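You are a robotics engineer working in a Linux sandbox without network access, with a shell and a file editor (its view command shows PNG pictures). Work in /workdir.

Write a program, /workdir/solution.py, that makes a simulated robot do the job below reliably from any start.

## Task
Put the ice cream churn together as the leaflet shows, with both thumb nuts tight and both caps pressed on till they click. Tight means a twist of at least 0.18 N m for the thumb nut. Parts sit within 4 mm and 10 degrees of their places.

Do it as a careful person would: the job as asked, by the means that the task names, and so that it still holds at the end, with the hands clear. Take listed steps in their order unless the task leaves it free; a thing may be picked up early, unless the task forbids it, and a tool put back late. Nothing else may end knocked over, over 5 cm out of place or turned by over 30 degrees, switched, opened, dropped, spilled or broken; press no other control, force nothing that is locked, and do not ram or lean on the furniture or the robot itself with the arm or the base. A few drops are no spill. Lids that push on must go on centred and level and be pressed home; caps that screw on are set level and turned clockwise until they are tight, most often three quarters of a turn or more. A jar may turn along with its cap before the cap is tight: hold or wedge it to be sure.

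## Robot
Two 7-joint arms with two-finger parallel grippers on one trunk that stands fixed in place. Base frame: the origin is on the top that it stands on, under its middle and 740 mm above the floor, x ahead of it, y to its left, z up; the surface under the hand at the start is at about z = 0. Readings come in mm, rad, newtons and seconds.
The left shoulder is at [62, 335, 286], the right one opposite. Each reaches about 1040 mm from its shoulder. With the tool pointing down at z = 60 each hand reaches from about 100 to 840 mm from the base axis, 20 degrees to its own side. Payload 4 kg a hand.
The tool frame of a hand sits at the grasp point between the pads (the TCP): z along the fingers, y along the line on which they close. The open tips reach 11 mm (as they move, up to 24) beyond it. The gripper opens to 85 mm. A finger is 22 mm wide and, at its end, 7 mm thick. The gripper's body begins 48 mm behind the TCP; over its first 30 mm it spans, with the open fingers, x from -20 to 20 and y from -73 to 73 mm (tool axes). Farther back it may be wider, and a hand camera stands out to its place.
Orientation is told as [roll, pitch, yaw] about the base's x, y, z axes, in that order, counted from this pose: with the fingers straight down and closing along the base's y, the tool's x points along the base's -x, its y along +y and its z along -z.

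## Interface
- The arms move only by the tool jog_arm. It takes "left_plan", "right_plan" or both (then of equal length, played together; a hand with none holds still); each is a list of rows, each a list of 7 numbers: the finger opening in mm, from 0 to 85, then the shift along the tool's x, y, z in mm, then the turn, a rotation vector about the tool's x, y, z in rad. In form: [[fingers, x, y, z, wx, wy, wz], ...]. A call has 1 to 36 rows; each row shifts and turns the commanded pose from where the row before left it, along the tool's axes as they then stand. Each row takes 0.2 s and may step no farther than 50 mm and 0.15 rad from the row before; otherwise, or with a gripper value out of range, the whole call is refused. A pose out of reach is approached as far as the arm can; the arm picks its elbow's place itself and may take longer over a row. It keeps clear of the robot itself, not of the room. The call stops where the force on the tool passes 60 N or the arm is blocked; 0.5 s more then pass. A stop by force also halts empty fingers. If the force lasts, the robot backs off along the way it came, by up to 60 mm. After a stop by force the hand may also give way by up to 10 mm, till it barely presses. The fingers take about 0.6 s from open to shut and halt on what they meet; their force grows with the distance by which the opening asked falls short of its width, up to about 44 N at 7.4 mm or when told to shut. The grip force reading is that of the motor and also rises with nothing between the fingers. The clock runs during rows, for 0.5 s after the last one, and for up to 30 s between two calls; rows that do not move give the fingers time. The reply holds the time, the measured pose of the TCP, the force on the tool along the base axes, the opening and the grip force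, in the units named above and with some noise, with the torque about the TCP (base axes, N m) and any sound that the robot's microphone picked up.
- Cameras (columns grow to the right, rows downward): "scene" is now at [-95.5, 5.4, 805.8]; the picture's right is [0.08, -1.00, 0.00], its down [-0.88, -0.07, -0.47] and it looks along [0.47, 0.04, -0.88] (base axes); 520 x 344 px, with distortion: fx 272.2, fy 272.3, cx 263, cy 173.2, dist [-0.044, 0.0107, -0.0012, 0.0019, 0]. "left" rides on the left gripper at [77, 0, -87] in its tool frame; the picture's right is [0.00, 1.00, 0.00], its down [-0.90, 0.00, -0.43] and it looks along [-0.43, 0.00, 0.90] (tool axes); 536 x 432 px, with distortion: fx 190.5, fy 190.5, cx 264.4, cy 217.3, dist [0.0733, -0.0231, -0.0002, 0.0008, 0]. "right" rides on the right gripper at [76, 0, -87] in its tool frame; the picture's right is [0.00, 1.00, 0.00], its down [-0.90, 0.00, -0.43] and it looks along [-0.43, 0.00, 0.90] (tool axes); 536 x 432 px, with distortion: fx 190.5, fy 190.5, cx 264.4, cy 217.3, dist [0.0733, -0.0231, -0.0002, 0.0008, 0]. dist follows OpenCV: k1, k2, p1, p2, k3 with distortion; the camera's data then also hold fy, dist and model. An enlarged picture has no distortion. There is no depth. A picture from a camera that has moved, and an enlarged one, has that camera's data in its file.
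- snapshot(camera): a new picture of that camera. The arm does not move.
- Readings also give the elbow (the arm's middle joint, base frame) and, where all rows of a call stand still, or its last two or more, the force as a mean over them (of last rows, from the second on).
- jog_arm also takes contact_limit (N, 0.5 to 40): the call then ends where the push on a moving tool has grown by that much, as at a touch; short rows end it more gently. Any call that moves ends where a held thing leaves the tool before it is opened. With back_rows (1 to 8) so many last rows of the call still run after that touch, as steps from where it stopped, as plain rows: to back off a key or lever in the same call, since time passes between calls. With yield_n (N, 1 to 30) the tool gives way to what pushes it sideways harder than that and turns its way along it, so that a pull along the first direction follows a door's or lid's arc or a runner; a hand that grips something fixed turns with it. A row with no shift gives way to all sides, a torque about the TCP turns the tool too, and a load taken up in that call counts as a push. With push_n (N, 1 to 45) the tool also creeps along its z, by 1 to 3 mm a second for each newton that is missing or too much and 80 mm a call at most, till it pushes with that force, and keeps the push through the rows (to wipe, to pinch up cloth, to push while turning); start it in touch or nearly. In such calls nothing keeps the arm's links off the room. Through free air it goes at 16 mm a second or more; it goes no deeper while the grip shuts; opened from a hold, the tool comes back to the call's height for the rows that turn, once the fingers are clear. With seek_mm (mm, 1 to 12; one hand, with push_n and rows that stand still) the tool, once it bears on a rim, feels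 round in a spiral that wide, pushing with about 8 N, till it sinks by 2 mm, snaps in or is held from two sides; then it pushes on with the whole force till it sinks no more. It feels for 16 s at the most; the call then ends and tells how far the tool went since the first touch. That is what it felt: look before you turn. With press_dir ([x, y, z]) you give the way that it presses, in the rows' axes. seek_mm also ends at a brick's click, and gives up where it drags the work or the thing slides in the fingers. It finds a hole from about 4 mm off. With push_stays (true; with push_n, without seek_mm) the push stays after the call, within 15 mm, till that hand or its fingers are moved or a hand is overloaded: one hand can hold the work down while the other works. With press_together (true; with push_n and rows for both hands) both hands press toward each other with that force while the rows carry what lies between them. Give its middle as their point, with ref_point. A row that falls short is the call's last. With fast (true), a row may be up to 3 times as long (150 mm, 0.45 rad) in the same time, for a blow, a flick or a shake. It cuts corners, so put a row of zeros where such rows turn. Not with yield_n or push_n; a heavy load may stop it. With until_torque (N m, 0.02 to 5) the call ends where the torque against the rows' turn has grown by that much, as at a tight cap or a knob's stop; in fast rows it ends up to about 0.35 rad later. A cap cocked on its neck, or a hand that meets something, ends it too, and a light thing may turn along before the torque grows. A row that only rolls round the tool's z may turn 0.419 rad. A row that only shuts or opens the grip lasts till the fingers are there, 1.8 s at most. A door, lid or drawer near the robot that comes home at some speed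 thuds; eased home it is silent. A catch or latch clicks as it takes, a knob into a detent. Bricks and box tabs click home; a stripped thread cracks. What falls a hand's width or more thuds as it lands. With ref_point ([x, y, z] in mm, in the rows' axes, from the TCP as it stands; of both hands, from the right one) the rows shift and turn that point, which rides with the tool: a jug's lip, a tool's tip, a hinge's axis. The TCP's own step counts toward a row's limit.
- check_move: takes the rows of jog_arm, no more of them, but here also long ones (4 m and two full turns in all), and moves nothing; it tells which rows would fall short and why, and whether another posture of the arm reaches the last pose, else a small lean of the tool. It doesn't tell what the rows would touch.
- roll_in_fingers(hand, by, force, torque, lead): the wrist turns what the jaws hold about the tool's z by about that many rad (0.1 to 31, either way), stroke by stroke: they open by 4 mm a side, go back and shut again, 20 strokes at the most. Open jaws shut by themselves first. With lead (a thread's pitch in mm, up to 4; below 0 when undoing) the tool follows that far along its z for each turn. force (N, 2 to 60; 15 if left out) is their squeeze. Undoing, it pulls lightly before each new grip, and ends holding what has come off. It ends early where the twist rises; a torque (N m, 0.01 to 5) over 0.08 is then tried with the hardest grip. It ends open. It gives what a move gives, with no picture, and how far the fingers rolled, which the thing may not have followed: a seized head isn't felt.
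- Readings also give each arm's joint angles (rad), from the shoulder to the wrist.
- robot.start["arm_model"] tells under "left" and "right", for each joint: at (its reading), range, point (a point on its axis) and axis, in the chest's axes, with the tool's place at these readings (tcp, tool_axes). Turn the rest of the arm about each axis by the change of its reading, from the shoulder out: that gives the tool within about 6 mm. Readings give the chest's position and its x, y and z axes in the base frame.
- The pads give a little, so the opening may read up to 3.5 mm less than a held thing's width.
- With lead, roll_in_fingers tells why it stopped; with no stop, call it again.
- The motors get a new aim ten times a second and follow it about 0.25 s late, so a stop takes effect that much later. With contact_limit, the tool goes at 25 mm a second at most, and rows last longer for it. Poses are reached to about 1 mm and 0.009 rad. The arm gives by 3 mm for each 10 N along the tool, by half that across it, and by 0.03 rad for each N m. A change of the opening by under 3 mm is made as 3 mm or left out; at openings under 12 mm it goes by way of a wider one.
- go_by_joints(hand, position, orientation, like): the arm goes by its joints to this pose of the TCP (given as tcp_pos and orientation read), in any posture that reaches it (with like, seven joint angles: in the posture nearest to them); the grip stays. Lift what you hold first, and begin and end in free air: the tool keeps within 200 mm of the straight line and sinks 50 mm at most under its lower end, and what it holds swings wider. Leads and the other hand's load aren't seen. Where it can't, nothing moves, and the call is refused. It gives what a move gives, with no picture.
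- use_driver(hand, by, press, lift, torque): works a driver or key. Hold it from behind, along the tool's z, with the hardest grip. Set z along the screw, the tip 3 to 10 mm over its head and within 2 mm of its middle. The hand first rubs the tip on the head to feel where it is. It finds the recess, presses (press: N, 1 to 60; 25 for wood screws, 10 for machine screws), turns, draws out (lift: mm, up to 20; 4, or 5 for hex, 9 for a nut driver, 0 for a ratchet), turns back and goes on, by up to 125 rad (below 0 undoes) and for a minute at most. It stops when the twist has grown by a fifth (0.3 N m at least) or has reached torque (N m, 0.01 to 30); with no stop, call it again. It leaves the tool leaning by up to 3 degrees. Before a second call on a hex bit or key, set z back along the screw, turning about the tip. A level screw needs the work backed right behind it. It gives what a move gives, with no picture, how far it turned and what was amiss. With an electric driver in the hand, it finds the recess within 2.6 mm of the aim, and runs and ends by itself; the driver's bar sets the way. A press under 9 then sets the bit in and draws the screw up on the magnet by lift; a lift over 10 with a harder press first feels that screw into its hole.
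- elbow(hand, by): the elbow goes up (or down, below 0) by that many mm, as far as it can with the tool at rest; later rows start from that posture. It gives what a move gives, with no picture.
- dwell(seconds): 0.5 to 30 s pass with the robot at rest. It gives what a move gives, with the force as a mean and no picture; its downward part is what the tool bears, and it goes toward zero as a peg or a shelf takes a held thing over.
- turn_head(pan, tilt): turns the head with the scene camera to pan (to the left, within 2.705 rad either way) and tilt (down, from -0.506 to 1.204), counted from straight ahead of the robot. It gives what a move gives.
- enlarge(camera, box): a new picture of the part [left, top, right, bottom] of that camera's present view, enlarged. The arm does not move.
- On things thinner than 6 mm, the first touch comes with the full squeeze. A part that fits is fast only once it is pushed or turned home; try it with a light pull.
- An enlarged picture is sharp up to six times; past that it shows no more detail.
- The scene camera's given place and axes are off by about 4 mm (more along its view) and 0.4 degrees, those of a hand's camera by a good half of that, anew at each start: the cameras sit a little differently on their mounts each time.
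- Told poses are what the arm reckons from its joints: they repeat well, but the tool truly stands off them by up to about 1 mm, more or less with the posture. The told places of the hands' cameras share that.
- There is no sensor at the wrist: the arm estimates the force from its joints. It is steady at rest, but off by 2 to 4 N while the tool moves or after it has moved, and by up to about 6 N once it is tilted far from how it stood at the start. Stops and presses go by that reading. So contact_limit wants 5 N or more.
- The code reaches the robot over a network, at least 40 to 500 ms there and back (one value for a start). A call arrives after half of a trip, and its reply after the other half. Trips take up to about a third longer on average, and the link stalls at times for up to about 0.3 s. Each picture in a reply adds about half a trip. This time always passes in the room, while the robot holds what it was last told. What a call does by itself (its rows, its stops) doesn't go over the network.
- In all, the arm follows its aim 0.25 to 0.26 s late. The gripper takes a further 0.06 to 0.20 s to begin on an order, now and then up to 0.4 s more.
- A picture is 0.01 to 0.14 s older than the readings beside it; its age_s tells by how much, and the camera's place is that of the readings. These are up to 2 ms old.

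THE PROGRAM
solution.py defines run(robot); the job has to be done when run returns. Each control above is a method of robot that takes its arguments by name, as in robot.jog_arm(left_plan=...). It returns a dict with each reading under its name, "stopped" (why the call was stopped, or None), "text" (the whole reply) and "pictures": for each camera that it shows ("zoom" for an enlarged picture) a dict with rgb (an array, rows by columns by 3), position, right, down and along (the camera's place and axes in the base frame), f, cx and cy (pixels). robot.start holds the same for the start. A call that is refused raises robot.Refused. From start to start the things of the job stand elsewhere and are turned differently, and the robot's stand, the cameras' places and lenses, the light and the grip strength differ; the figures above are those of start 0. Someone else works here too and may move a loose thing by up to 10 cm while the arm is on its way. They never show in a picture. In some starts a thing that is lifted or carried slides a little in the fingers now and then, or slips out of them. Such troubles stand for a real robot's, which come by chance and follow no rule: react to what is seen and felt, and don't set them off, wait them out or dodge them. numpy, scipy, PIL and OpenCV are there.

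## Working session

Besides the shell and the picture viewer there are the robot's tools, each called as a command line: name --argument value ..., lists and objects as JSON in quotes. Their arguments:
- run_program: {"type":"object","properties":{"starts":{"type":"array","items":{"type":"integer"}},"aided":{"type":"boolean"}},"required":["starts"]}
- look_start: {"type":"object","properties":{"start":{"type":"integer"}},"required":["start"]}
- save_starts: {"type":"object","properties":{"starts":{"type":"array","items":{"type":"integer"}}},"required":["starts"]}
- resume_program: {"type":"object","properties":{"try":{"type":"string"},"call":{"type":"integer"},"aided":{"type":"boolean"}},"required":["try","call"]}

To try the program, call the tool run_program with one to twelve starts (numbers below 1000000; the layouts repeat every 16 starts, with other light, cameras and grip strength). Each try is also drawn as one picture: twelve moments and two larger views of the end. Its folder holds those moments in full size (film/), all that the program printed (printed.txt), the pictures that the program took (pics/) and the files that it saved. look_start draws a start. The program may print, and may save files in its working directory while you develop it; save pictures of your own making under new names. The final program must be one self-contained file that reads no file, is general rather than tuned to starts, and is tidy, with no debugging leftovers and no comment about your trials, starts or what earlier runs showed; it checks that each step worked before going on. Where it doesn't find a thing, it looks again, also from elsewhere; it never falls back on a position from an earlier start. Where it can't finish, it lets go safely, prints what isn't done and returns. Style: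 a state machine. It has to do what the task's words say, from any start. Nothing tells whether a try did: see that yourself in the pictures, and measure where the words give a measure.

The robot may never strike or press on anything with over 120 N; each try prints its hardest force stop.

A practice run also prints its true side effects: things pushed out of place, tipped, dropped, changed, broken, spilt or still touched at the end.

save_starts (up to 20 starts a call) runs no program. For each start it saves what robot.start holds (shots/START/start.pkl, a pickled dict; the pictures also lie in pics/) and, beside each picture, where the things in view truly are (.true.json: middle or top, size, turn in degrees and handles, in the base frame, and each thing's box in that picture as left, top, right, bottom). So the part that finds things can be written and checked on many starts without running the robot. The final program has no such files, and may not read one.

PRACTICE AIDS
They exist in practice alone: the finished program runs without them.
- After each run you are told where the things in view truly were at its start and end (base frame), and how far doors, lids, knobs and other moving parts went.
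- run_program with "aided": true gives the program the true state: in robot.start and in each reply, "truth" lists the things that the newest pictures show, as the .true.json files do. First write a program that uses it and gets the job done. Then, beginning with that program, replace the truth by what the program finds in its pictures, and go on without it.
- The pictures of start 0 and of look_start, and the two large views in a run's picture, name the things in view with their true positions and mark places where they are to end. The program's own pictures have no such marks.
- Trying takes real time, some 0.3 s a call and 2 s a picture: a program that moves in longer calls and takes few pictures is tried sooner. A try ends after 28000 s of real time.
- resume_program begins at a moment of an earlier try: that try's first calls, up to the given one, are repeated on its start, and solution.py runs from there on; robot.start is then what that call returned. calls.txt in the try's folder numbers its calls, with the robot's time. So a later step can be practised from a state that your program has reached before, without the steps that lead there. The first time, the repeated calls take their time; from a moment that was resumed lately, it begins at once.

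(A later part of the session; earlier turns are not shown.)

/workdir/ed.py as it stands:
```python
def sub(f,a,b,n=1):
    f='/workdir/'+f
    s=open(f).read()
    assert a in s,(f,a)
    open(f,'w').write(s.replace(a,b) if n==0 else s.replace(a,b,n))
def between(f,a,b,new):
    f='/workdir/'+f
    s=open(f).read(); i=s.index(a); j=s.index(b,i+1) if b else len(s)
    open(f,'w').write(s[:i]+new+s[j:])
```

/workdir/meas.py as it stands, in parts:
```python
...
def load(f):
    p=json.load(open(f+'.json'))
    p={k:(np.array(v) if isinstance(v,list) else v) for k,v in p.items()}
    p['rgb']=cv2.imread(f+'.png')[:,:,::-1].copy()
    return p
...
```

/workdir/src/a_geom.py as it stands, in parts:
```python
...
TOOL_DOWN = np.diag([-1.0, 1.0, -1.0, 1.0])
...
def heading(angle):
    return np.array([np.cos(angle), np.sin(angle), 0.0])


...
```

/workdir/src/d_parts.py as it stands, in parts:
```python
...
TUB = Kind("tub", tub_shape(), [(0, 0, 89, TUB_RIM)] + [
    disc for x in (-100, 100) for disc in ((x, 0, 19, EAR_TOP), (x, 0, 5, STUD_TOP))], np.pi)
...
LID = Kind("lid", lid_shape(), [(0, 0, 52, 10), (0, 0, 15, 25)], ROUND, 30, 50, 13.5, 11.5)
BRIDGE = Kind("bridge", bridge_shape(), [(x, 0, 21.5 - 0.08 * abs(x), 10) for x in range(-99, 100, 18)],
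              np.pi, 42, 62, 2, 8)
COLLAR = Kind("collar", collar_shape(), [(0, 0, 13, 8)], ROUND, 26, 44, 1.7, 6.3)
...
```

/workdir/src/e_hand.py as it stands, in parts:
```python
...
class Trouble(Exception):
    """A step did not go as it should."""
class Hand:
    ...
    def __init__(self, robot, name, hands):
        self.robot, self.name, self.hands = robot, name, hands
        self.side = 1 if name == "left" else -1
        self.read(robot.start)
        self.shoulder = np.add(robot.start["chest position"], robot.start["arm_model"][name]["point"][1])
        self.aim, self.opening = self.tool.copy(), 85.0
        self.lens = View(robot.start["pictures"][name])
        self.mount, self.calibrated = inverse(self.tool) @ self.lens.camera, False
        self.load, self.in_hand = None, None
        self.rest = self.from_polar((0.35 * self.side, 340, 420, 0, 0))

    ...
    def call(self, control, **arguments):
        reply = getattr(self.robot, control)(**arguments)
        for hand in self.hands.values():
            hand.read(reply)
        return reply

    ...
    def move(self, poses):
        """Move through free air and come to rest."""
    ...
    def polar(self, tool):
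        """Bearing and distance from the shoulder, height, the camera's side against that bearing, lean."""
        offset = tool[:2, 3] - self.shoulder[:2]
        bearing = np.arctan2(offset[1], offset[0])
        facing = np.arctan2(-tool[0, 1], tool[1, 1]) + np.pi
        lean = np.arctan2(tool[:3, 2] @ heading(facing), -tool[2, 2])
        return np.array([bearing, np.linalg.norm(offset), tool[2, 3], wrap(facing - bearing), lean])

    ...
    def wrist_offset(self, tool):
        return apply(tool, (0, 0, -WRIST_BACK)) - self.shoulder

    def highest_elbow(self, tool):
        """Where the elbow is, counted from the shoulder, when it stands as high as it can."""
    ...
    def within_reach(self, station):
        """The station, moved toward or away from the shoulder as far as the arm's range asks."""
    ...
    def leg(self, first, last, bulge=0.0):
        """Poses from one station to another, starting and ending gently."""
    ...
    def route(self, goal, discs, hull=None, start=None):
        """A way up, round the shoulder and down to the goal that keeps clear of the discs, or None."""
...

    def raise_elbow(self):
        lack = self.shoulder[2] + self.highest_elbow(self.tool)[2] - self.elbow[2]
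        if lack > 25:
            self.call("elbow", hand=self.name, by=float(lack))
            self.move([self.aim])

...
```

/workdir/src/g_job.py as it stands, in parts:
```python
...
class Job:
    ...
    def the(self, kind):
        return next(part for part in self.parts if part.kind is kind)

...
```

```bash
cd /workdir && cat src/g_job.py tail_dev.py build.sh
```

```text
# ---------------------------------------------------------------------------------- the job

class Step:
    """One part to be fitted.

    It goes onto the point `mouth` of its support and sinks `depth` from there. Its seat is the
    same after a turn by `period`. `peek` is the shift of the tool that brings the mouth into view.
    """

    def __init__(self, kind, support, mouth, depth, period, peek=(0, 0)):
        self.kind, self.support, self.mouth, self.depth = kind, support, np.array(mouth, float), depth
        self.period, self.peek = period, peek


STEPS = [
    Step(CAN, TUB, (0, 0, 33), 21, np.pi),
    Step(DASHER, CAN, (0, 0, SOCKET_TOP), 23, np.pi),
    Step(SCRAPER, DASHER, (BLADE_OFFSET, 0, BLADE_TOP), BLADE_TOP - BAR_TOP, np.pi, (0, 40)),
    Step(SCRAPER, DASHER, (-BLADE_OFFSET, 0, BLADE_TOP), BLADE_TOP - BAR_TOP, np.pi, (0, 40)),
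    Step(LID, DASHER, (0, 0, SHAFT_TOP), 71, ROUND, (-75, 0)),
    Step(BRIDGE, TUB, (0, 0, STUD_TOP), STUD_TOP - EAR_TOP, np.pi, (0, 50)),
    Step(COLLAR, DASHER, (0, 0, SHAFT_TOP), 34, ROUND, (-35, 0)),
    Step(NUT, TUB, (STUD_OFFSET, 0, STUD_TOP), 14, ROUND, (-35, 0)),
    Step(NUT, TUB, (-STUD_OFFSET, 0, STUD_TOP), 14, ROUND, (-35, 0)),
    Step(CRANK, DASHER, (0, 0, SHAFT_TOP), 26, np.pi, (0, 40)),
    Step(SHAFT_CAP, DASHER, (0, 0, SHAFT_TOP), 10, ROUND, (-35, 0)),
    Step(GRIP, CRANK, (PIN_OFFSET, 0, PIN_TOP), PIN_TOP - CRANK_TOP, ROUND, (-35, 0)),
    Step(GRIP_CAP, CRANK, (PIN_OFFSET, 0, PIN_TOP), 9, ROUND, (-35, 0)),
]
LEANS = (0.0, 0.2, -0.2, 0.4, -0.4, 0.6, -0.6)
GOOD_FIT = 0.3


class Job:
    """The state machine. Each state is a method that returns the next one."""

    def __init__(self, robot):
        self.robot, self.hands = robot, {}
        for name in ("left", "right"):
            self.hands[name] = Hand(robot, name, self.hands)
        self.fixtures = [(0, 0, 55, TALL)] + [(*hand.shoulder[:2], 52, TALL) for hand in self.hands.values()]
        self.parts, self.steps = [], list(STEPS)
        self.hand = self.part = self.hold = self.grasp = self.seat_turn = self.spot = None

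    def run(self):
        state = self.survey
        while state:
            state = state()

    # What is known

    @property
    def step(self):
        return self.steps[0]

    def the(self, kind):
        return next(part for part in self.parts if part.kind is kind)

    def discs(self, *left_out):
        return np.concatenate([self.fixtures] + [part.discs() for part in self.parts
                                                 if part not in left_out and not self.is_held(part)])

    def is_held(self, part):
        return any(hand.load is part for hand in self.hands.values())

    def screens(self, part):
        """The shapes that may hide the part."""
        screens = [(hand.load.kind.shape, hand.tool @ hand.in_hand) for hand in self.hands.values()
                   if hand.load not in (None, part)]
        return screens + [(other.kind.shape, other.place) for other in self.parts
                          if other is not part and other.fitted and part.fitted]

    def seat(self):
        """Where the part of this step is to end."""
        step, tub = self.step, self.the(TUB)
        support = self.the(step.support)
        yaw = yaw_of((tub if step.support is CAN else support).place)
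        return upright(*(apply(support.place, step.mouth) - UP * step.depth), yaw)

    # Looking

    def locate(self, hand, part, extent, focus=None):
        """Measure a part that lies within `extent` mm of where it was. Returns whether it is there."""
        kind = part.kind
        points = apply(part.place, kind.corners if focus is None else focus)
        views, screens = [hand.close_up(points, extent + 4)], self.screens(part)
        swing = 0 if kind.period == ROUND else min(0.012 * extent, 0.2)
        place = level_search(kind.shape, views, part.place, extent, swing, screens)
        spread = (1, 1, 0.1, 1e-4, 1e-4, 1e-4 if kind.period == ROUND else 0.03)
        place, share = settle_on_edges(kind.shape, views, place, spread, screens)
        self.log("locate", part, place, share, views, screens)
        if share >= GOOD_FIT:
            part.place = place
        return share >= GOOD_FIT

    def measure_load(self, hand):
        """Measure how the part lies in the fingers."""
        kind, place = hand.load.kind, hand.tool @ hand.in_hand
        view = hand.close_up(apply(place, kind.corners), 8)
        pivot = hand.tool @ pose((0, 0, fingertip(kind.width) - kind.depth / 2))
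        spread = (1, 0.3, 1, 0.004, 0.03, 0.02 if kind in (BRIDGE, CRANK) else 0.003)
        found, share = settle_on_edges(kind.shape, [view], place, spread, pivot=pivot)
        slid = slide_search(kind.shape, view, place, pivot)
        slid, slid_share = settle_on_edges(kind.shape, [view], slid, spread, pivot=pivot)
        if slid_share > share + 0.04:
            print("  SLID", share, slid_share)
            found, share = slid, slid_share
        self.log("held", hand.load, found, share, [view], (), place)
        hand.in_hand = inverse(hand.tool) @ found

    def calibrate(self, hand):
        """Find how the hand's camera truly sits, by viewing the tub's ears from four sides."""
        tub, views, marks = self.the(TUB), [], []
        twists = np.array([2.2, 0.75, -0.75, -2.2]) * (1 if hand.polar(hand.aim)[3] > 0 else -1)
        height = max(290, max(part.discs()[:, 3].max() for part in self.parts if part.fitted) + 70)
        for twist in twists:
            hand.travel(hand.from_polar((*hand.polar(tub.place)[:2], height, twist, 0)), self.discs())
            for x in (STUD_OFFSET, -STUD_OFFSET):
                view = hand.close_up(apply(tub.place, [(x, 0, EAR_TOP), (x, 0, STUD_TOP)]), 30)
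                place = level_search(TUB.shape, [view], tub.place, 12, 0, self.screens(tub))
                views.append(view)
                marks.append((view, (x, 0, EAR_TOP), view.project(apply(place, (x, 0, EAR_TOP)))))

        def model(values, view):
            return tub.place @ upright(values[0], values[1], 0, values[2]), view.camera @ pose(values[3:6], values[6:])

        def misses(values):
            pixels = [view.pixels(apply(inverse(model(values, view)[1]) @ model(values, view)[0], point)) - pixel
                      for view, point, pixel in marks]
            return np.r_[np.ravel(pixels) / 3, values / spread]

        spread = np.array([10, 10, 0.05, 3, 3, 3, 0.005, 0.005, 0.005])
        start = least_squares(misses, np.zeros(9), x_scale=spread, loss="soft_l1").x
        values, share = adjust(TUB.shape, views, model, spread, self.screens(tub), start=start)
        print("calibrated", hand.name, start.round(3), values.round(3), share)
        if share < 0.5:
            raise Trouble("the tub's ears were not seen clearly")
        tub.place = model(values, views[0])[0]
        hand.mount, hand.calibrated = hand.mount @ pose(values[3:6], values[6:]), True

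    # Planning

    def hover(self, grasp, kind):
        return raised(grasp, kind.depth + 38)

    def ways_to_pick(self, hand, part, place, hold):
        """(effort, grasp) for each feasible turn of a hold on the part, easiest first."""
        hull, discs = gripper_hull(part.kind.opening), self.discs(part)
        grasps = [turned @ hold for turned in turns_of(place, part.kind.period)]
        ways = [(hand.effort([grasp, self.hover(grasp, part.kind)], hull, discs), grasp) for grasp in grasps]
        return sorted((way for way in ways if way[0] < np.inf), key=lambda way: way[0])

    def ways_to_fit(self, hand, hold):
        """(effort, turn) for each feasible turn of the seat, easiest first."""
        step, seat = self.step, self.seat()
        discs = self.discs()
        entered = np.hypot(*(discs[:, :2] - seat[:2, 3]).T) < discs[:, 2] - 10
        discs = discs[(discs[:, 3] > seat[2, 3] + step.kind.tips - 1) & ~entered]
        ways = []
        for turn in turns_of(np.eye(4), step.period):
            tool = seat @ turn @ hold
            above = raised(tool, max(step.depth, TUB_RIM - seat[2, 3]) + 40)
            ways.append((hand.effort([tool, above], gripper_hull(step.kind.opening), discs), turn))
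        return sorted((way for way in ways if way[0] < np.inf), key=lambda way: way[0])

    def take_over(self, hand):
        """Let this hand work and the other one rest."""
        for other in self.hands.values():
            if other is not hand and apart(other.aim, other.rest) > 5:
                other.travel(other.rest, self.discs())
        self.hand = hand
        if not hand.calibrated:
            self.calibrate(hand)

    # States

    def choose(self):
        """Choose the part, the hand and the hold for the next step."""
        if not self.steps:
            return self.finish
        kind, options = self.step.kind, []
        for part in self.parts:
            if part.kind is kind and not part.fitted:
                for hand in self.hands.values():
                    for hold in kind.holds(0):
                        picks, fits = self.ways_to_pick(hand, part, part.place, hold), self.ways_to_fit(hand, hold)
                        if picks and fits:
                            effort = picks[0][0] + fits[0][0] + 0.5 * (hand is not self.hand)
                            options.append((effort, hand, part, hold, picks[0][1], fits[0][1]))
        if not options:
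            raise Trouble("no hand reaches the " + kind.name)
        _, hand, self.part, self.hold, self.grasp, self.seat_turn = min(options, key=lambda option: option[0])
        self.take_over(hand)
        return self.pick

    def pick(self):
        hand, part, kind = self.hand, self.part, self.part.kind
        hand.opening = float(kind.opening)
        hand.travel(self.hover(self.grasp, kind), self.discs())
        if not self.locate(hand, part, 8):
            raise Trouble(f"the {kind.name} is not where it was")
        place = min(turns_of(part.place, kind.period),
                    key=lambda turned: np.linalg.norm(turn_of(inverse(self.grasp) @ turned @ self.hold)))
        grasp = place @ self.hold
        hand.go_exactly(raised(grasp, kind.depth + 8), (0, 0, 20), 0.5)
        stop = hand.lower(grasp[2, 3], 4, 7)
        if stop:
            raise Trouble(f"the fingers met something at the {kind.name}: {stop}")
        hand.set_fingers(0)
        print("gap", hand.gap, "force", hand.force, "tool", (hand.tool - grasp)[:3, 3])
        hand.load, hand.in_hand = part, inverse(hand.tool) @ place
        self.measure_load(hand)
        hand.go(raised(hand.aim, 40), 8)
        return self.carry

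    def over_seat(self):
        """The part's pose above its seat from which it can go straight down."""
        hand, place = self.hand, self.seat() @ self.seat_turn
        hull = apply(inverse(hand.in_hand), hand.hull())
        return raised(place, max(self.step.depth + 8, 8 - headroom(apply(place, hull), self.discs(), 1)))

    def carry(self):
        hand, step = self.hand, self.step
        support = self.the(step.support)
        over = self.over_seat() @ inverse(hand.in_hand)
        hand.travel(raised(over @ pose((*step.peek, 0)), 12), self.discs())
        focus = None if step.support in (TUB, CAN) or step.kind is SCRAPER else step.mouth + np.outer((0, -30), UP)
        if step.kind is NUT:
            focus = step.mouth + [(0, 0, 0), (-14, -15, -24), (14, 15, -24)]
        if not self.locate(hand, support, 5, focus):
            raise Trouble(f"the {support.kind.name} is not where it was")
        self.measure_load(hand)
        return self.insert

    def insert(self):
        hand, step, part = self.hand, self.step, self.part
        seat = self.seat() @ self.seat_turn
        tool = seat @ inverse(hand.in_hand)
        tip = hand.in_hand[:3, 3]
        over = self.over_seat() @ inverse(hand.in_hand)
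        hand.go(raised(over, 12))
        hand.go_exactly(over, tip)
        free = over[2, 3] - tool[2, 3] - step.depth - 8
        if free > 10:
            stop = hand.follow(hand.straight(raised(hand.aim, -free), 5), contact_limit=8)
            print("  way in", stop)
            hand.go_exactly(raised(tool, step.depth + 6), tip)
        before = hand.in_hand
        self.measure_load(hand)
        if np.linalg.norm((hand.in_hand - before)[:3, 3]) > 0.5:
            tool = seat @ inverse(hand.in_hand)
            hand.go_exactly(at_height(tool, hand.aim[2, 3]), hand.in_hand[:3, 3])
        stop = hand.lower(tool[2, 3] - 10, 2, 7)
        hand.follow([hand.aim] * 3)
        place = hand.tool @ hand.in_hand
        print("  down", stop and stop[:17], "off seat", (place - seat)[:3, 3].round(1), "z", place[2, 3].round(1), "force", hand.force)
        if step.kind in (SHAFT_CAP, GRIP_CAP) or (step.kind is not NUT and place[2, 3] - seat[2, 3] > 5):
            hand.follow([hand.aim] * 12, push_n=30 if step.kind in (SHAFT_CAP, GRIP_CAP) else 15)
            place = hand.tool @ hand.in_hand
            print("  push", brief(hand.told), "off seat", (place - seat)[:3, 3].round(1), "force", hand.force)
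        if step.kind is NUT:
            for _ in range(3):
                reply = hand.call("roll_in_fingers", hand=hand.name, by=31, force=20, torque=0.25, lead=1.0)
                hand.aim = hand.tool.copy()
                print("  roll", brief(reply["text"]), "off seat", (hand.tool @ hand.in_hand - seat)[:3, 3].round(1))
                self.log_now()
                if "twist" in brief(reply["text"]):
                    break
        part.place, part.fitted, hand.load = at_height(seat, place[2, 3]), True, None
        if step.kind is NUT:
            part.place = seat
        self.log_now()
        hand.set_fingers(step.kind.width + 10)
        hand.go(raised(hand.aim, step.kind.depth + 38), 10)
        self.log_now()
        self.steps.pop(0)
        return self.choose

    def finish(self):
        for hand in self.hands.values():
            hand.travel(hand.rest, self.discs())


import pickle, re
np.set_printoptions(precision=2, suppress=True, linewidth=200)
NAMES={'churn tub':TUB,'cream can':CAN,'dasher shaft':DASHER,'wooden scraper':SCRAPER,'can lid':LID,'bridge bar':BRIDGE,'bearing collar':COLLAR,'thumb nut':NUT,'crank arm':CRANK,'shaft cap':SHAFT_CAP,'crank grip':GRIP,'grip cap':GRIP_CAP}
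def brief(text):
    return ' | '.join(l for l in text.split('\n') if not re.match(r'(left_|right_|clock|chest|head pan|(left|right) joints allow)',l))
def true_place(t):
    p=upright(*t['centre'][:2],t['foot_top_z'][0],np.radians(t['yaw']))
    return p@upright(-31.5,0) if t['name']=='crank arm' else p
class Dev(Job):
    n=0
    def survey(self):
        self.records=[]
        for t in self.robot.start['truth']:
            if t['name'] in NAMES: self.parts.append(Part(NAMES[t['name']],true_place(t)))
            else:
                p=upright(*t['centre'][:2],0,np.radians(t['yaw']))
                self.fixtures+=[(*apply(p,(x,y,0))[:2],30,265) for x in range(-190,191,38) for y in (-50,0,50)]
        self.the(TUB).fitted=True
        return self.choose
    def log(self,what,part,place,share,views,screens,before=None):
        before=part.place if before is None else before
        d=inverse(before)@place
        print(f'[{self.n}]',what,part.kind.name,round(float(share),2),'at',place[:3,3].round(1),round(np.degrees(yaw_of(place)),1),'moved',d[:3,3].round(1),np.degrees(turn_of(d)).round(1),self.truth_of(part,place))
        for v in views:
            im=v.rgb[:,:,::-1].copy()
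            for u,w in Edges(part.kind.shape,place,v,screens).pixels: cv2.circle(im,(int(u*16),int(w*16)),10,(0,255,0),-1,cv2.LINE_AA,4)
            cv2.putText(im,f'{self.n} {what} {share:.2f}',(4,16),0,.55,(0,255,255),2)
            cv2.imwrite(f'fit{self.n:03d}.jpg',im)
            self.records.append((self.n,what,part.kind.name,place,share,{k:x for k,x in v.__dict__.items() if k!='blurred'}))
        self.n+=1
    def truth_of(self,part,place):
        name=[k for k,v in NAMES.items() if v is part.kind][0]
        ts=[t for t in self.robot.truth if t['name']==name]
        if not ts: return ''
        t=min(ts,key=lambda t:apart(true_place(t),place))
        c=apply(place,(31.5 if part.kind is CRANK else 0,0,t['size'][2]/2))
        return f"| true-mine {np.round(t['centre']-c,1)} yaw {t['yaw']} tilt {t['tilt']} z {t['foot_top_z']}"
    def log_now(self):
        self.robot.snapshot(camera=self.hand.name)
        p=self.hand.tool@self.hand.in_hand if self.hand.load else self.part.place
        print('    now',self.part.kind.name,p[:3,3],self.truth_of(self.part,p),'call',self.robot.calls)
class Proxy:
    def __init__(self,robot):
        self.robot,self.start,self.Refused,self.calls=robot,robot.start,robot.Refused,0
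        self.truth=robot.start.get('truth',[])
    def __getattr__(self,name):
        def f(**k):
            self.calls+=1
            r=getattr(self.robot,name)(**k)
            if r.get('pictures') and 'truth' in r: self.truth=r['truth']
            b=brief(r['text'])
            if name in ('jog_arm','elbow','go_by_joints') and b and 'changed by as much' not in b: print('    *',self.calls,b[:300])
            return r
        return f
def run(robot):
    job=Dev(Proxy(robot))
    try: job.run()
    finally: pickle.dump(job.records,open('records.pkl','wb'))
#!/bin/bash
# usage: build.sh tailfile
cd /workdir
cat src/[a-y]_*.py "$@" > solution.py
python3 -m py_compile solution.py
```

```bash
cd /workdir && ls; ls runs | tail -20; cat ed.py dev.py t6.py mont.py; ls shots/0 shots/0/pics; ls runs/016_start9; cat runs/016_start9/printed.txt | head -40; cat runs/016_start9/calls.txt | head -60
```

```text
__pycache__
build.sh
cal012.pkl
dev.py
dims.py
ed.py
ex.py
lib0.py
m1.py
meas.py
mont.py
pics
runs
shots
solution.py
src
start0
t1.py
t2.py
t3.py
t4.py
t5.py
t6.py
t7.py
t8.py
tab.py
tail_dev.py
002_start1
003_start8
004_start8
005_start8
006_start0
007_start0
008_start5
009_start5
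010_start3
011_start3
012_start13
012_start7
013_start0
013_start4
014_start0
015_start0
016_start0
016_start1
016_start4
016_start9
def sub(f,a,b,n=1):
    f='/workdir/'+f
    s=open(f).read()
    assert a in s,(f,a)
    open(f,'w').write(s.replace(a,b) if n==0 else s.replace(a,b,n))
def between(f,a,b,new):
    f='/workdir/'+f
    s=open(f).read(); i=s.index(a); j=s.index(b,i+1) if b else len(s)
    open(f,'w').write(s[:i]+new+s[j:])
import json,glob,os,pickle
import numpy as np, cv2
src=''.join(open(f).read() for f in sorted(glob.glob('/workdir/src/[a-y]_*.py')))
exec(src)
def loadpic(f):
    f=f[:-4] if f.endswith('.png') else f
    p=json.load(open(f+'.json'))
    p={k:(np.array(v) if isinstance(v,list) else v) for k,v in p.items()}
    p['rgb']=cv2.imread(f+'.png')[:,:,::-1].copy()
    return p
def draw(shape,place,view,screens=(),k=1,im=None,col=(0,255,0)):
    if im is None: im=cv2.resize(view.rgb[:,:,::-1],None,fx=k,fy=k,interpolation=cv2.INTER_CUBIC)
    e=Edges(shape,place,view,screens)
    for u,v in e.pixels: cv2.circle(im,(int(((u+.5)*k-.5)*16),int(((v+.5)*k-.5)*16)),12,col,-1,cv2.LINE_AA,4)
    return im
from meas import sheet
np.set_printoptions(precision=3,suppress=True,linewidth=160)
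from dims import *
def recs(d):
    out=[]
    for n,what,name,place,share,vd in pickle.load(open(d+'/records.pkl','rb')):
        v=View.__new__(View); v.__dict__.update(vd); v.blurred={}; out.append((n,what,name,place,share,v))
    return out
if __name__=='__main__':
  for n,what,name,place,share,v in recs('runs/013_start0'):
    m=inverse(v.tool)@v.told
    h=inverse(v.camera)@place
    print(n,what,name,m[:3,3],np.degrees(turn_of(m)), 'in cam',h[:3,3] if what=='held' else '')
import sys,glob
from PIL import Image, ImageDraw
out=sys.argv[1]; cols=int(sys.argv[2]); files=sys.argv[3:]
ims=[Image.open(f).convert('RGB') for f in files]
w=max(i.width for i in ims); h=max(i.height for i in ims)
rows=(len(ims)+cols-1)//cols
W=Image.new('RGB',(w*cols,h*rows))
d=ImageDraw.Draw(W)
for k,i in enumerate(ims):
    W.paste(i,(w*(k%cols),h*(k//cols))); d.text((w*(k%cols)+2,h*(k//cols)+2),files[k].split('/')[-1][:-4],fill=(255,255,0))
W.save(out)
shots/0:
pics
start.pkl

shots/0/pics:
000_left.json
000_left.png
000_left.true.json
000_right.json
000_right.png
000_right.true.json
000_scene.json
000_scene.png
000_scene.true.json
calls.txt
film
film.png
pics
printed.txt
records.pkl
solution.py
    * 5 left hand out of reach, approached as far as the arm can: row 1
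    * 10 left hand out of reach, approached as far as the arm can: row 1
    * 15 left hand out of reach, approached as far as the arm can: row 1
    * 20 left hand out of reach, approached as far as the arm can: row 1
calibrated left [-0.54 -0.35  0.01 -2.17 -0.3  -0.47  0.   -0.   -0.  ] [-0.58 -0.29  0.01 -2.6   0.18 -0.55  0.    0.    0.  ] 0.8845014
    * 24 left hand out of reach, approached as far as the arm can: row 4 (row 4: joint 1 at its end (1 is at the shoulder); short by 29.0 mm and 0.122 rad)
Traceback (most recent call last):
  File "solution.py", line 1176, in run
    try: job.run()
         ~~~~~~~^^
  File "solution.py", line 884, in run
    state = state()
  File "solution.py", line 1035, in pick
    hand.travel(self.hover(self.grasp, kind), self.discs())
    ~~~~~~~~~~~^^^^^^^^^^^^^^^^^^^^^^^^^^^^^^^^^^^^^^^^^^^^
  File "solution.py", line 809, in travel
    self.move(poses)
    ~~~~~~~~~^^^^^^^
  File "solution.py", line 651, in move
    raise Trouble(f"the {self.name} hand was stopped: {stop}")
<run_path>.Trouble: the left hand was stopped: out of reach
1 7.8 s jog_arm
2 8.9 s jog_arm
3 16.7 s jog_arm
4 19.8 s jog_arm
5 21.0 s elbow
6 22.3 s jog_arm
7 22.4 s enlarge
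8 22.8 s enlarge
9 27.0 s jog_arm
10 28.6 s elbow
11 29.8 s jog_arm
12 29.9 s enlarge
13 30.2 s enlarge
14 34.4 s jog_arm
15 35.9 s elbow
16 37.1 s jog_arm
17 37.3 s enlarge
18 37.5 s enlarge
19 41.7 s jog_arm
20 43.3 s elbow
21 44.5 s jog_arm
22 44.7 s enlarge
23 44.9 s enlarge
24 46.8 s jog_arm
```

View /workdir/start0/pics/000_scene.png

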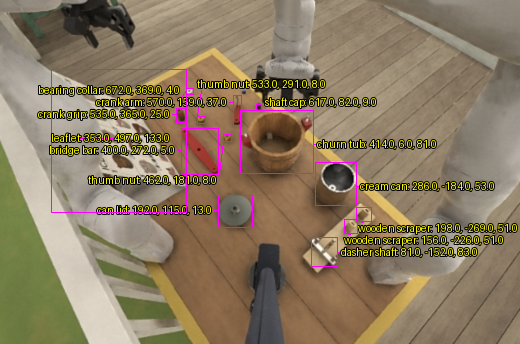

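```bash
cd /workdir && cat > t9.py <<'E'
from dev import *
for s in range(16):
    st=pickle.load(open(f'shots/{s}/start.pkl','rb'))
    for h in ('left','right'):
        print(s,h,np.round(st[h+'_tcp_pos']),np.round(st[h+'_orientation'],2),np.round(st[h+'_joint angles'],2),np.round(st[h+'_elbow']))
st=pickle.load(open(f'shots/9/start.pkl','rb'))
print(st['arm_model'])
print([k for k in st])
E
python3 t9.py
```

```text
0 left [458. 428. 380.] [0. 0. 0.] [ 0.39  0.28  0.89  1.38 -0.22  1.58 -2.67] [175. 290. 689.]
0 right [376.  -9. 304.] [0. 0. 0.] [ 0.78  0.35 -0.02  1.44  0.01  1.35  2.35] [ 166. -233.  681.]
1 left [459. 292. 320.] [0. 0. 0.] [-0.63  0.39 -1.04  1.54  0.34  1.41  2.71] [179. 428. 677.]
1 right [453. -80. 364.] [-0.  0.  0.] [ 0.33  0.4  -0.38  1.21  0.14  1.56  2.46] [ 213. -284.  675.]
2 left [440. 319. 368.] [ 0. -0.  0.] [ 1.01  0.31  1.34  1.52 -0.3   1.55 -2.81] [140. 223. 685.]
2 right [ 499. -335.  244.] [0. 0. 0.] [-0.76  0.75 -1.36  1.59  0.74  1.42  2.47] [ 258. -533.  597.]
3 left [516. 491. 300.] [ 0. -0.  0.] [ 0.04  0.46  0.62  1.35 -0.26  1.41 -2.57] [250. 329. 661.]
3 right [376. -19. 309.] [0. 0. 0.] [ 0.71  0.33 -0.09  1.45  0.03  1.36  2.34] [ 167. -245.  684.]
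4 left [424. 462. 331.] [0. 0. 0.] [ 0.12  0.2   0.58  1.59 -0.11  1.39 -2.67] [146. 326. 698.]
4 right [ 498. -336.  331.] [0. 0. 0.] [ 0.51  0.36  0.77  1.43 -0.25  1.46 -2.88] [ 195. -262.  679.]
5 left [410. 549. 367.] [ 0. -0. -0.] [-0.18  0.25  0.52  1.41 -0.12  1.52 -2.45] [164. 355. 693.]
5 right [375.  26. 338.] [ 0.  0. -0.] [ 0.85  0.4   0.01  1.26 -0.    1.49  2.3 ] [ 171. -212.  674.]
6 left [426. 520. 392.] [0. 0. 0.] [-0.1   0.24  0.52  1.33 -0.12  1.6  -2.54] [164. 347. 693.]
6 right [372.  57. 264.] [0. 0. 0.] [ 0.89  0.48  0.01  1.37 -0.    1.3   2.26] [ 186. -182.  659.]
7 left [457. 402. 301.] [ 0. -0.  0.] [ 0.58  0.34  1.04  1.63 -0.3   1.35 -2.64] [185. 259. 681.]
7 right [374. -42. 329.] [0. 0. 0.] [ 0.65  0.28 -0.13  1.46  0.04  1.4   2.37] [ 157. -264.  690.]
8 left [543. -25. 312.] [0. 0. 0.] [ 0.58  0.76 -0.16  0.73  0.11  1.66  2.46] [304. 178. 593.]
8 right [ 412. -472.  330.] [0. 0. 0.] [ 0.39  0.22  0.98  1.62 -0.19  1.4  -2.53] [ 155. -300.  695.]
9 left [419. 347. 368.] [ 0. -0.  0.] [ 2.03 -0.62  1.34  1.57  0.6   1.7   2.49] [174. 539. 633.]
9 right [373. -47. 321.] [-0.  0.  0.] [ 0.62  0.28 -0.15  1.48  0.04  1.38  2.37] [ 158. -267.  690.]
10 left [372. 271. 380.] [0. 0. 0.] [ 2.09 -0.55  1.21  1.64  0.51  1.69  2.28] [173. 511. 649.]
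10 right [ 499. -336.  244.] [ 0. -0. -0.] [ 0.54  0.43  0.81  1.64 -0.34  1.21 -2.8 ] [ 219. -243.  666.]
11 left [468. 278. 291.] [ 0. -0.  0.] [-0.67  0.56 -1.29  1.57  0.55  1.42  2.48] [226. 474. 645.]
11 right [369. -74. 324.] [0. 0. 0.] [ 0.48  0.24 -0.26  1.54  0.06  1.37  2.39] [ 149. -290.  695.]
12 left [397. 370. 342.] [ 0. -0. -0.] [ 1.9  -0.64  1.28  1.7   0.61  1.64  2.51] [148. 561. 627.]
12 right [374.  42. 341.] [0. 0. 0.] [ 0.88  0.42  0.02  1.21 -0.01  1.51  2.28] [ 175. -201.  670.]
13 left [456. 396. 297.] [ 0. -0.  0.] [ 0.6   0.34  1.06  1.64 -0.3   1.34 -2.64] [184. 255. 681.]
13 right [373. -46. 392.] [0. 0. 0.] [ 0.7   0.26 -0.05  1.28  0.01  1.6   2.4 ] [ 147. -264.  692.]
14 left [454. 408. 375.] [0. 0. 0.] [ 0.25  0.22  0.59  1.42 -0.12  1.54 -2.81] [155. 312. 695.]
14 right [ 499. -336.  244.] [-0. -0. -0.] [-0.72  0.65 -1.19  1.59  0.62  1.33  2.59] [ 241. -501.  625.]
15 left [470. 477. 364.] [0. 0. 0.] [ 0.29  0.37  0.96  1.35 -0.3   1.57 -2.5 ] [214. 293. 676.]
15 right [375. -30. 322.] [0. 0. 0.] [ 0.7   0.3  -0.09  1.44  0.03  1.39  2.36] [ 160. -253.  687.]
{'left': {'at': [2.02668, -0.61628, 1.33675, 1.57376, 0.60353, 1.70152, 2.49128], 'range': [[-3.05433, 3.05433], [-2.19911, 2.19911], [-3.05433, 3.05433], [0.03491, 2.53073], [-3.05433, 3.05433], [-2.04204, 2.04204], [-3.05433, 3.05433]], 'point': [[60.0, 330.0, -128.3], [64.8, 327.6, 0.0], [124.1, 434.0, 171.7], [174.1, 539.3, 347.0], [335.0, 410.4, 378.0], [418.5, 346.8, 391.9], [418.7, 346.6, 224.5]], 'axis': [[0.0, 0.0, -1.0], [0.8979, -0.4402, 0.0], [0.2544, 0.519, 0.816], [0.5576, 0.6107, -0.5623], [0.7894, -0.5997, 0.1316], [0.6049, 0.7963, 0.0005], [0.0013, -0.0004, -1.0]], 'slides': [False, False, False, False, False, False, False], 'tcp': [418.8, 346.5, 82.4], 'tool_axes':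 [[-1.0, -0.0006, -0.0013], [-0.0006, 1.0, -0.0004], [0.0013, -0.0004, -1.0]]}, 'right': {'at': [0.61959, 0.28135, -0.14992, 1.48528, 0.04171, 1.38056, 2.37051], 'range': [[-3.05433, 3.05433], [-2.19911, 2.19911], [-3.05433, 3.05433], [0.03491, 2.53073], [-3.05433, 3.05433], [-2.04204, 2.04204], [-3.05433, 3.05433]], 'point': [[60.0, -330.0, -128.3], [63.1, -334.4, 0.0], [114.4, -305.6, 202.1], [157.6, -267.1, 404.5], [299.7, -119.8, 364.9], [374.1, -47.2, 344.6], [373.6, -47.3, 177.1]], 'axis': [[0.0, 0.0, 1.0], [-0.5807, 0.8141, 0.0], [-0.2261, -0.1613, -0.9607], [-0.6911, 0.7216, 0.0415], [-0.7033, -0.6846, 0.1915], [-0.6974, 0.7167, 0.0006], [0.0022, 0.0013, 1.0]], 'slides': [False, False, False, False, False, False, False], 'tcp': [373.3, -47.5, 35.1], 'tool_axes': [[-1.0, -0.0007, 0.0022], [-0.0007, 1.0, -0.0013], [-0.0022, -0.0013, -1.0]]}}
['stopped', 'text', 'clock', 'left_tcp_pos', 'left_orientation', 'left_wrist_force', 'left_wrist_torque', 'left_finger_gap', 'left_gripper_force', 'left_joint angles', 'left_elbow', 'right_tcp_pos', 'right_orientation', 'right_wrist_force', 'right_wrist_torque', 'right_finger_gap', 'right_gripper_force', 'right_joint angles', 'right_elbow', 'chest position', 'chest axes', 'head pan, tilt', 'pictures', 'arm_model']
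```

```bash
cd /workdir && cat > e1.py <<'E'
from ed import *
sub('src/d_parts.py','''[(x, 0, 21.5 - 0.08 * abs(x), 10) for x in range(-99, 100, 18)],
              np.pi, 42, 62, 2, 8)''','''[(x, 0, 21.5 - 0.08 * abs(x), 10) for x in np.linspace(-99, 99, 13)],
              np.pi, 42, 62, 2, 8)''')
sub('src/e_hand.py','(0.35 * self.side, 340, 420, 0, 0)','(0.4 * self.side, 410, 420, 0, 0)')
between('src/e_hand.py','    def raise_elbow','    # Looking','''    def posture(self, tool):
        """The joint angles that give the pose with the elbow up."""
        bearing, _, _, twist, _ = self.polar(tool)
        elbow = self.highest_elbow(tool)
        upper, fore = (np.arctan2(link @ heading(bearing), link[2])
                       for link in (elbow, self.wrist_offset(tool) - elbow))
        return [-self.side * bearing, upper, 0, fore - upper, 0, np.pi - fore, -self.side * twist]

    def unwind(self):
        """Go high up and from there, joint by joint, to the rest pose with the elbow up."""
        station = self.polar(self.aim)
        self.move(self.leg(station, self.within_reach(np.r_[station[:2], self.rest[2, 3], station[3:]])) or [self.aim])
        orientation = Rotation.from_matrix((self.rest @ TOOL_DOWN)[:3, :3]).as_euler("xyz")
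        self.call("go_by_joints", hand=self.name, position=self.rest[:3, 3].tolist(),
                  orientation=orientation.tolist(), like=[float(angle) for angle in self.posture(self.rest)])
        self.aim = self.tool.copy()

    def raise_elbow(self):
        lack = self.shoulder[2] + self.highest_elbow(self.tool)[2] - self.elbow[2]
        if lack > 25:
            self.call("elbow", hand=self.name, by=float(lack))
            self.move([self.aim])

    def travel(self, goal, discs):
        poses = self.route(goal, discs)
        if poses is None:
            raise Trouble(f"the {self.name} hand has no free way")
        self.move(poses)
        self.raise_elbow()
        off = self.joints - self.posture(self.tool)
        if abs(off).max() > 0.8: print("   posture", self.name, self.joints, off)

''')
sub('tail_dev.py','''        self.the(TUB).fitted=True
''','''        self.the(TUB).fitted=True
        for h in self.hands.values():
            h.unwind(); print('unwound',h.name,h.joints,h.joints-h.posture(h.tool))
''')
E
python3 e1.py && ./build.sh tail_dev.py
```

```text
(no output)
```

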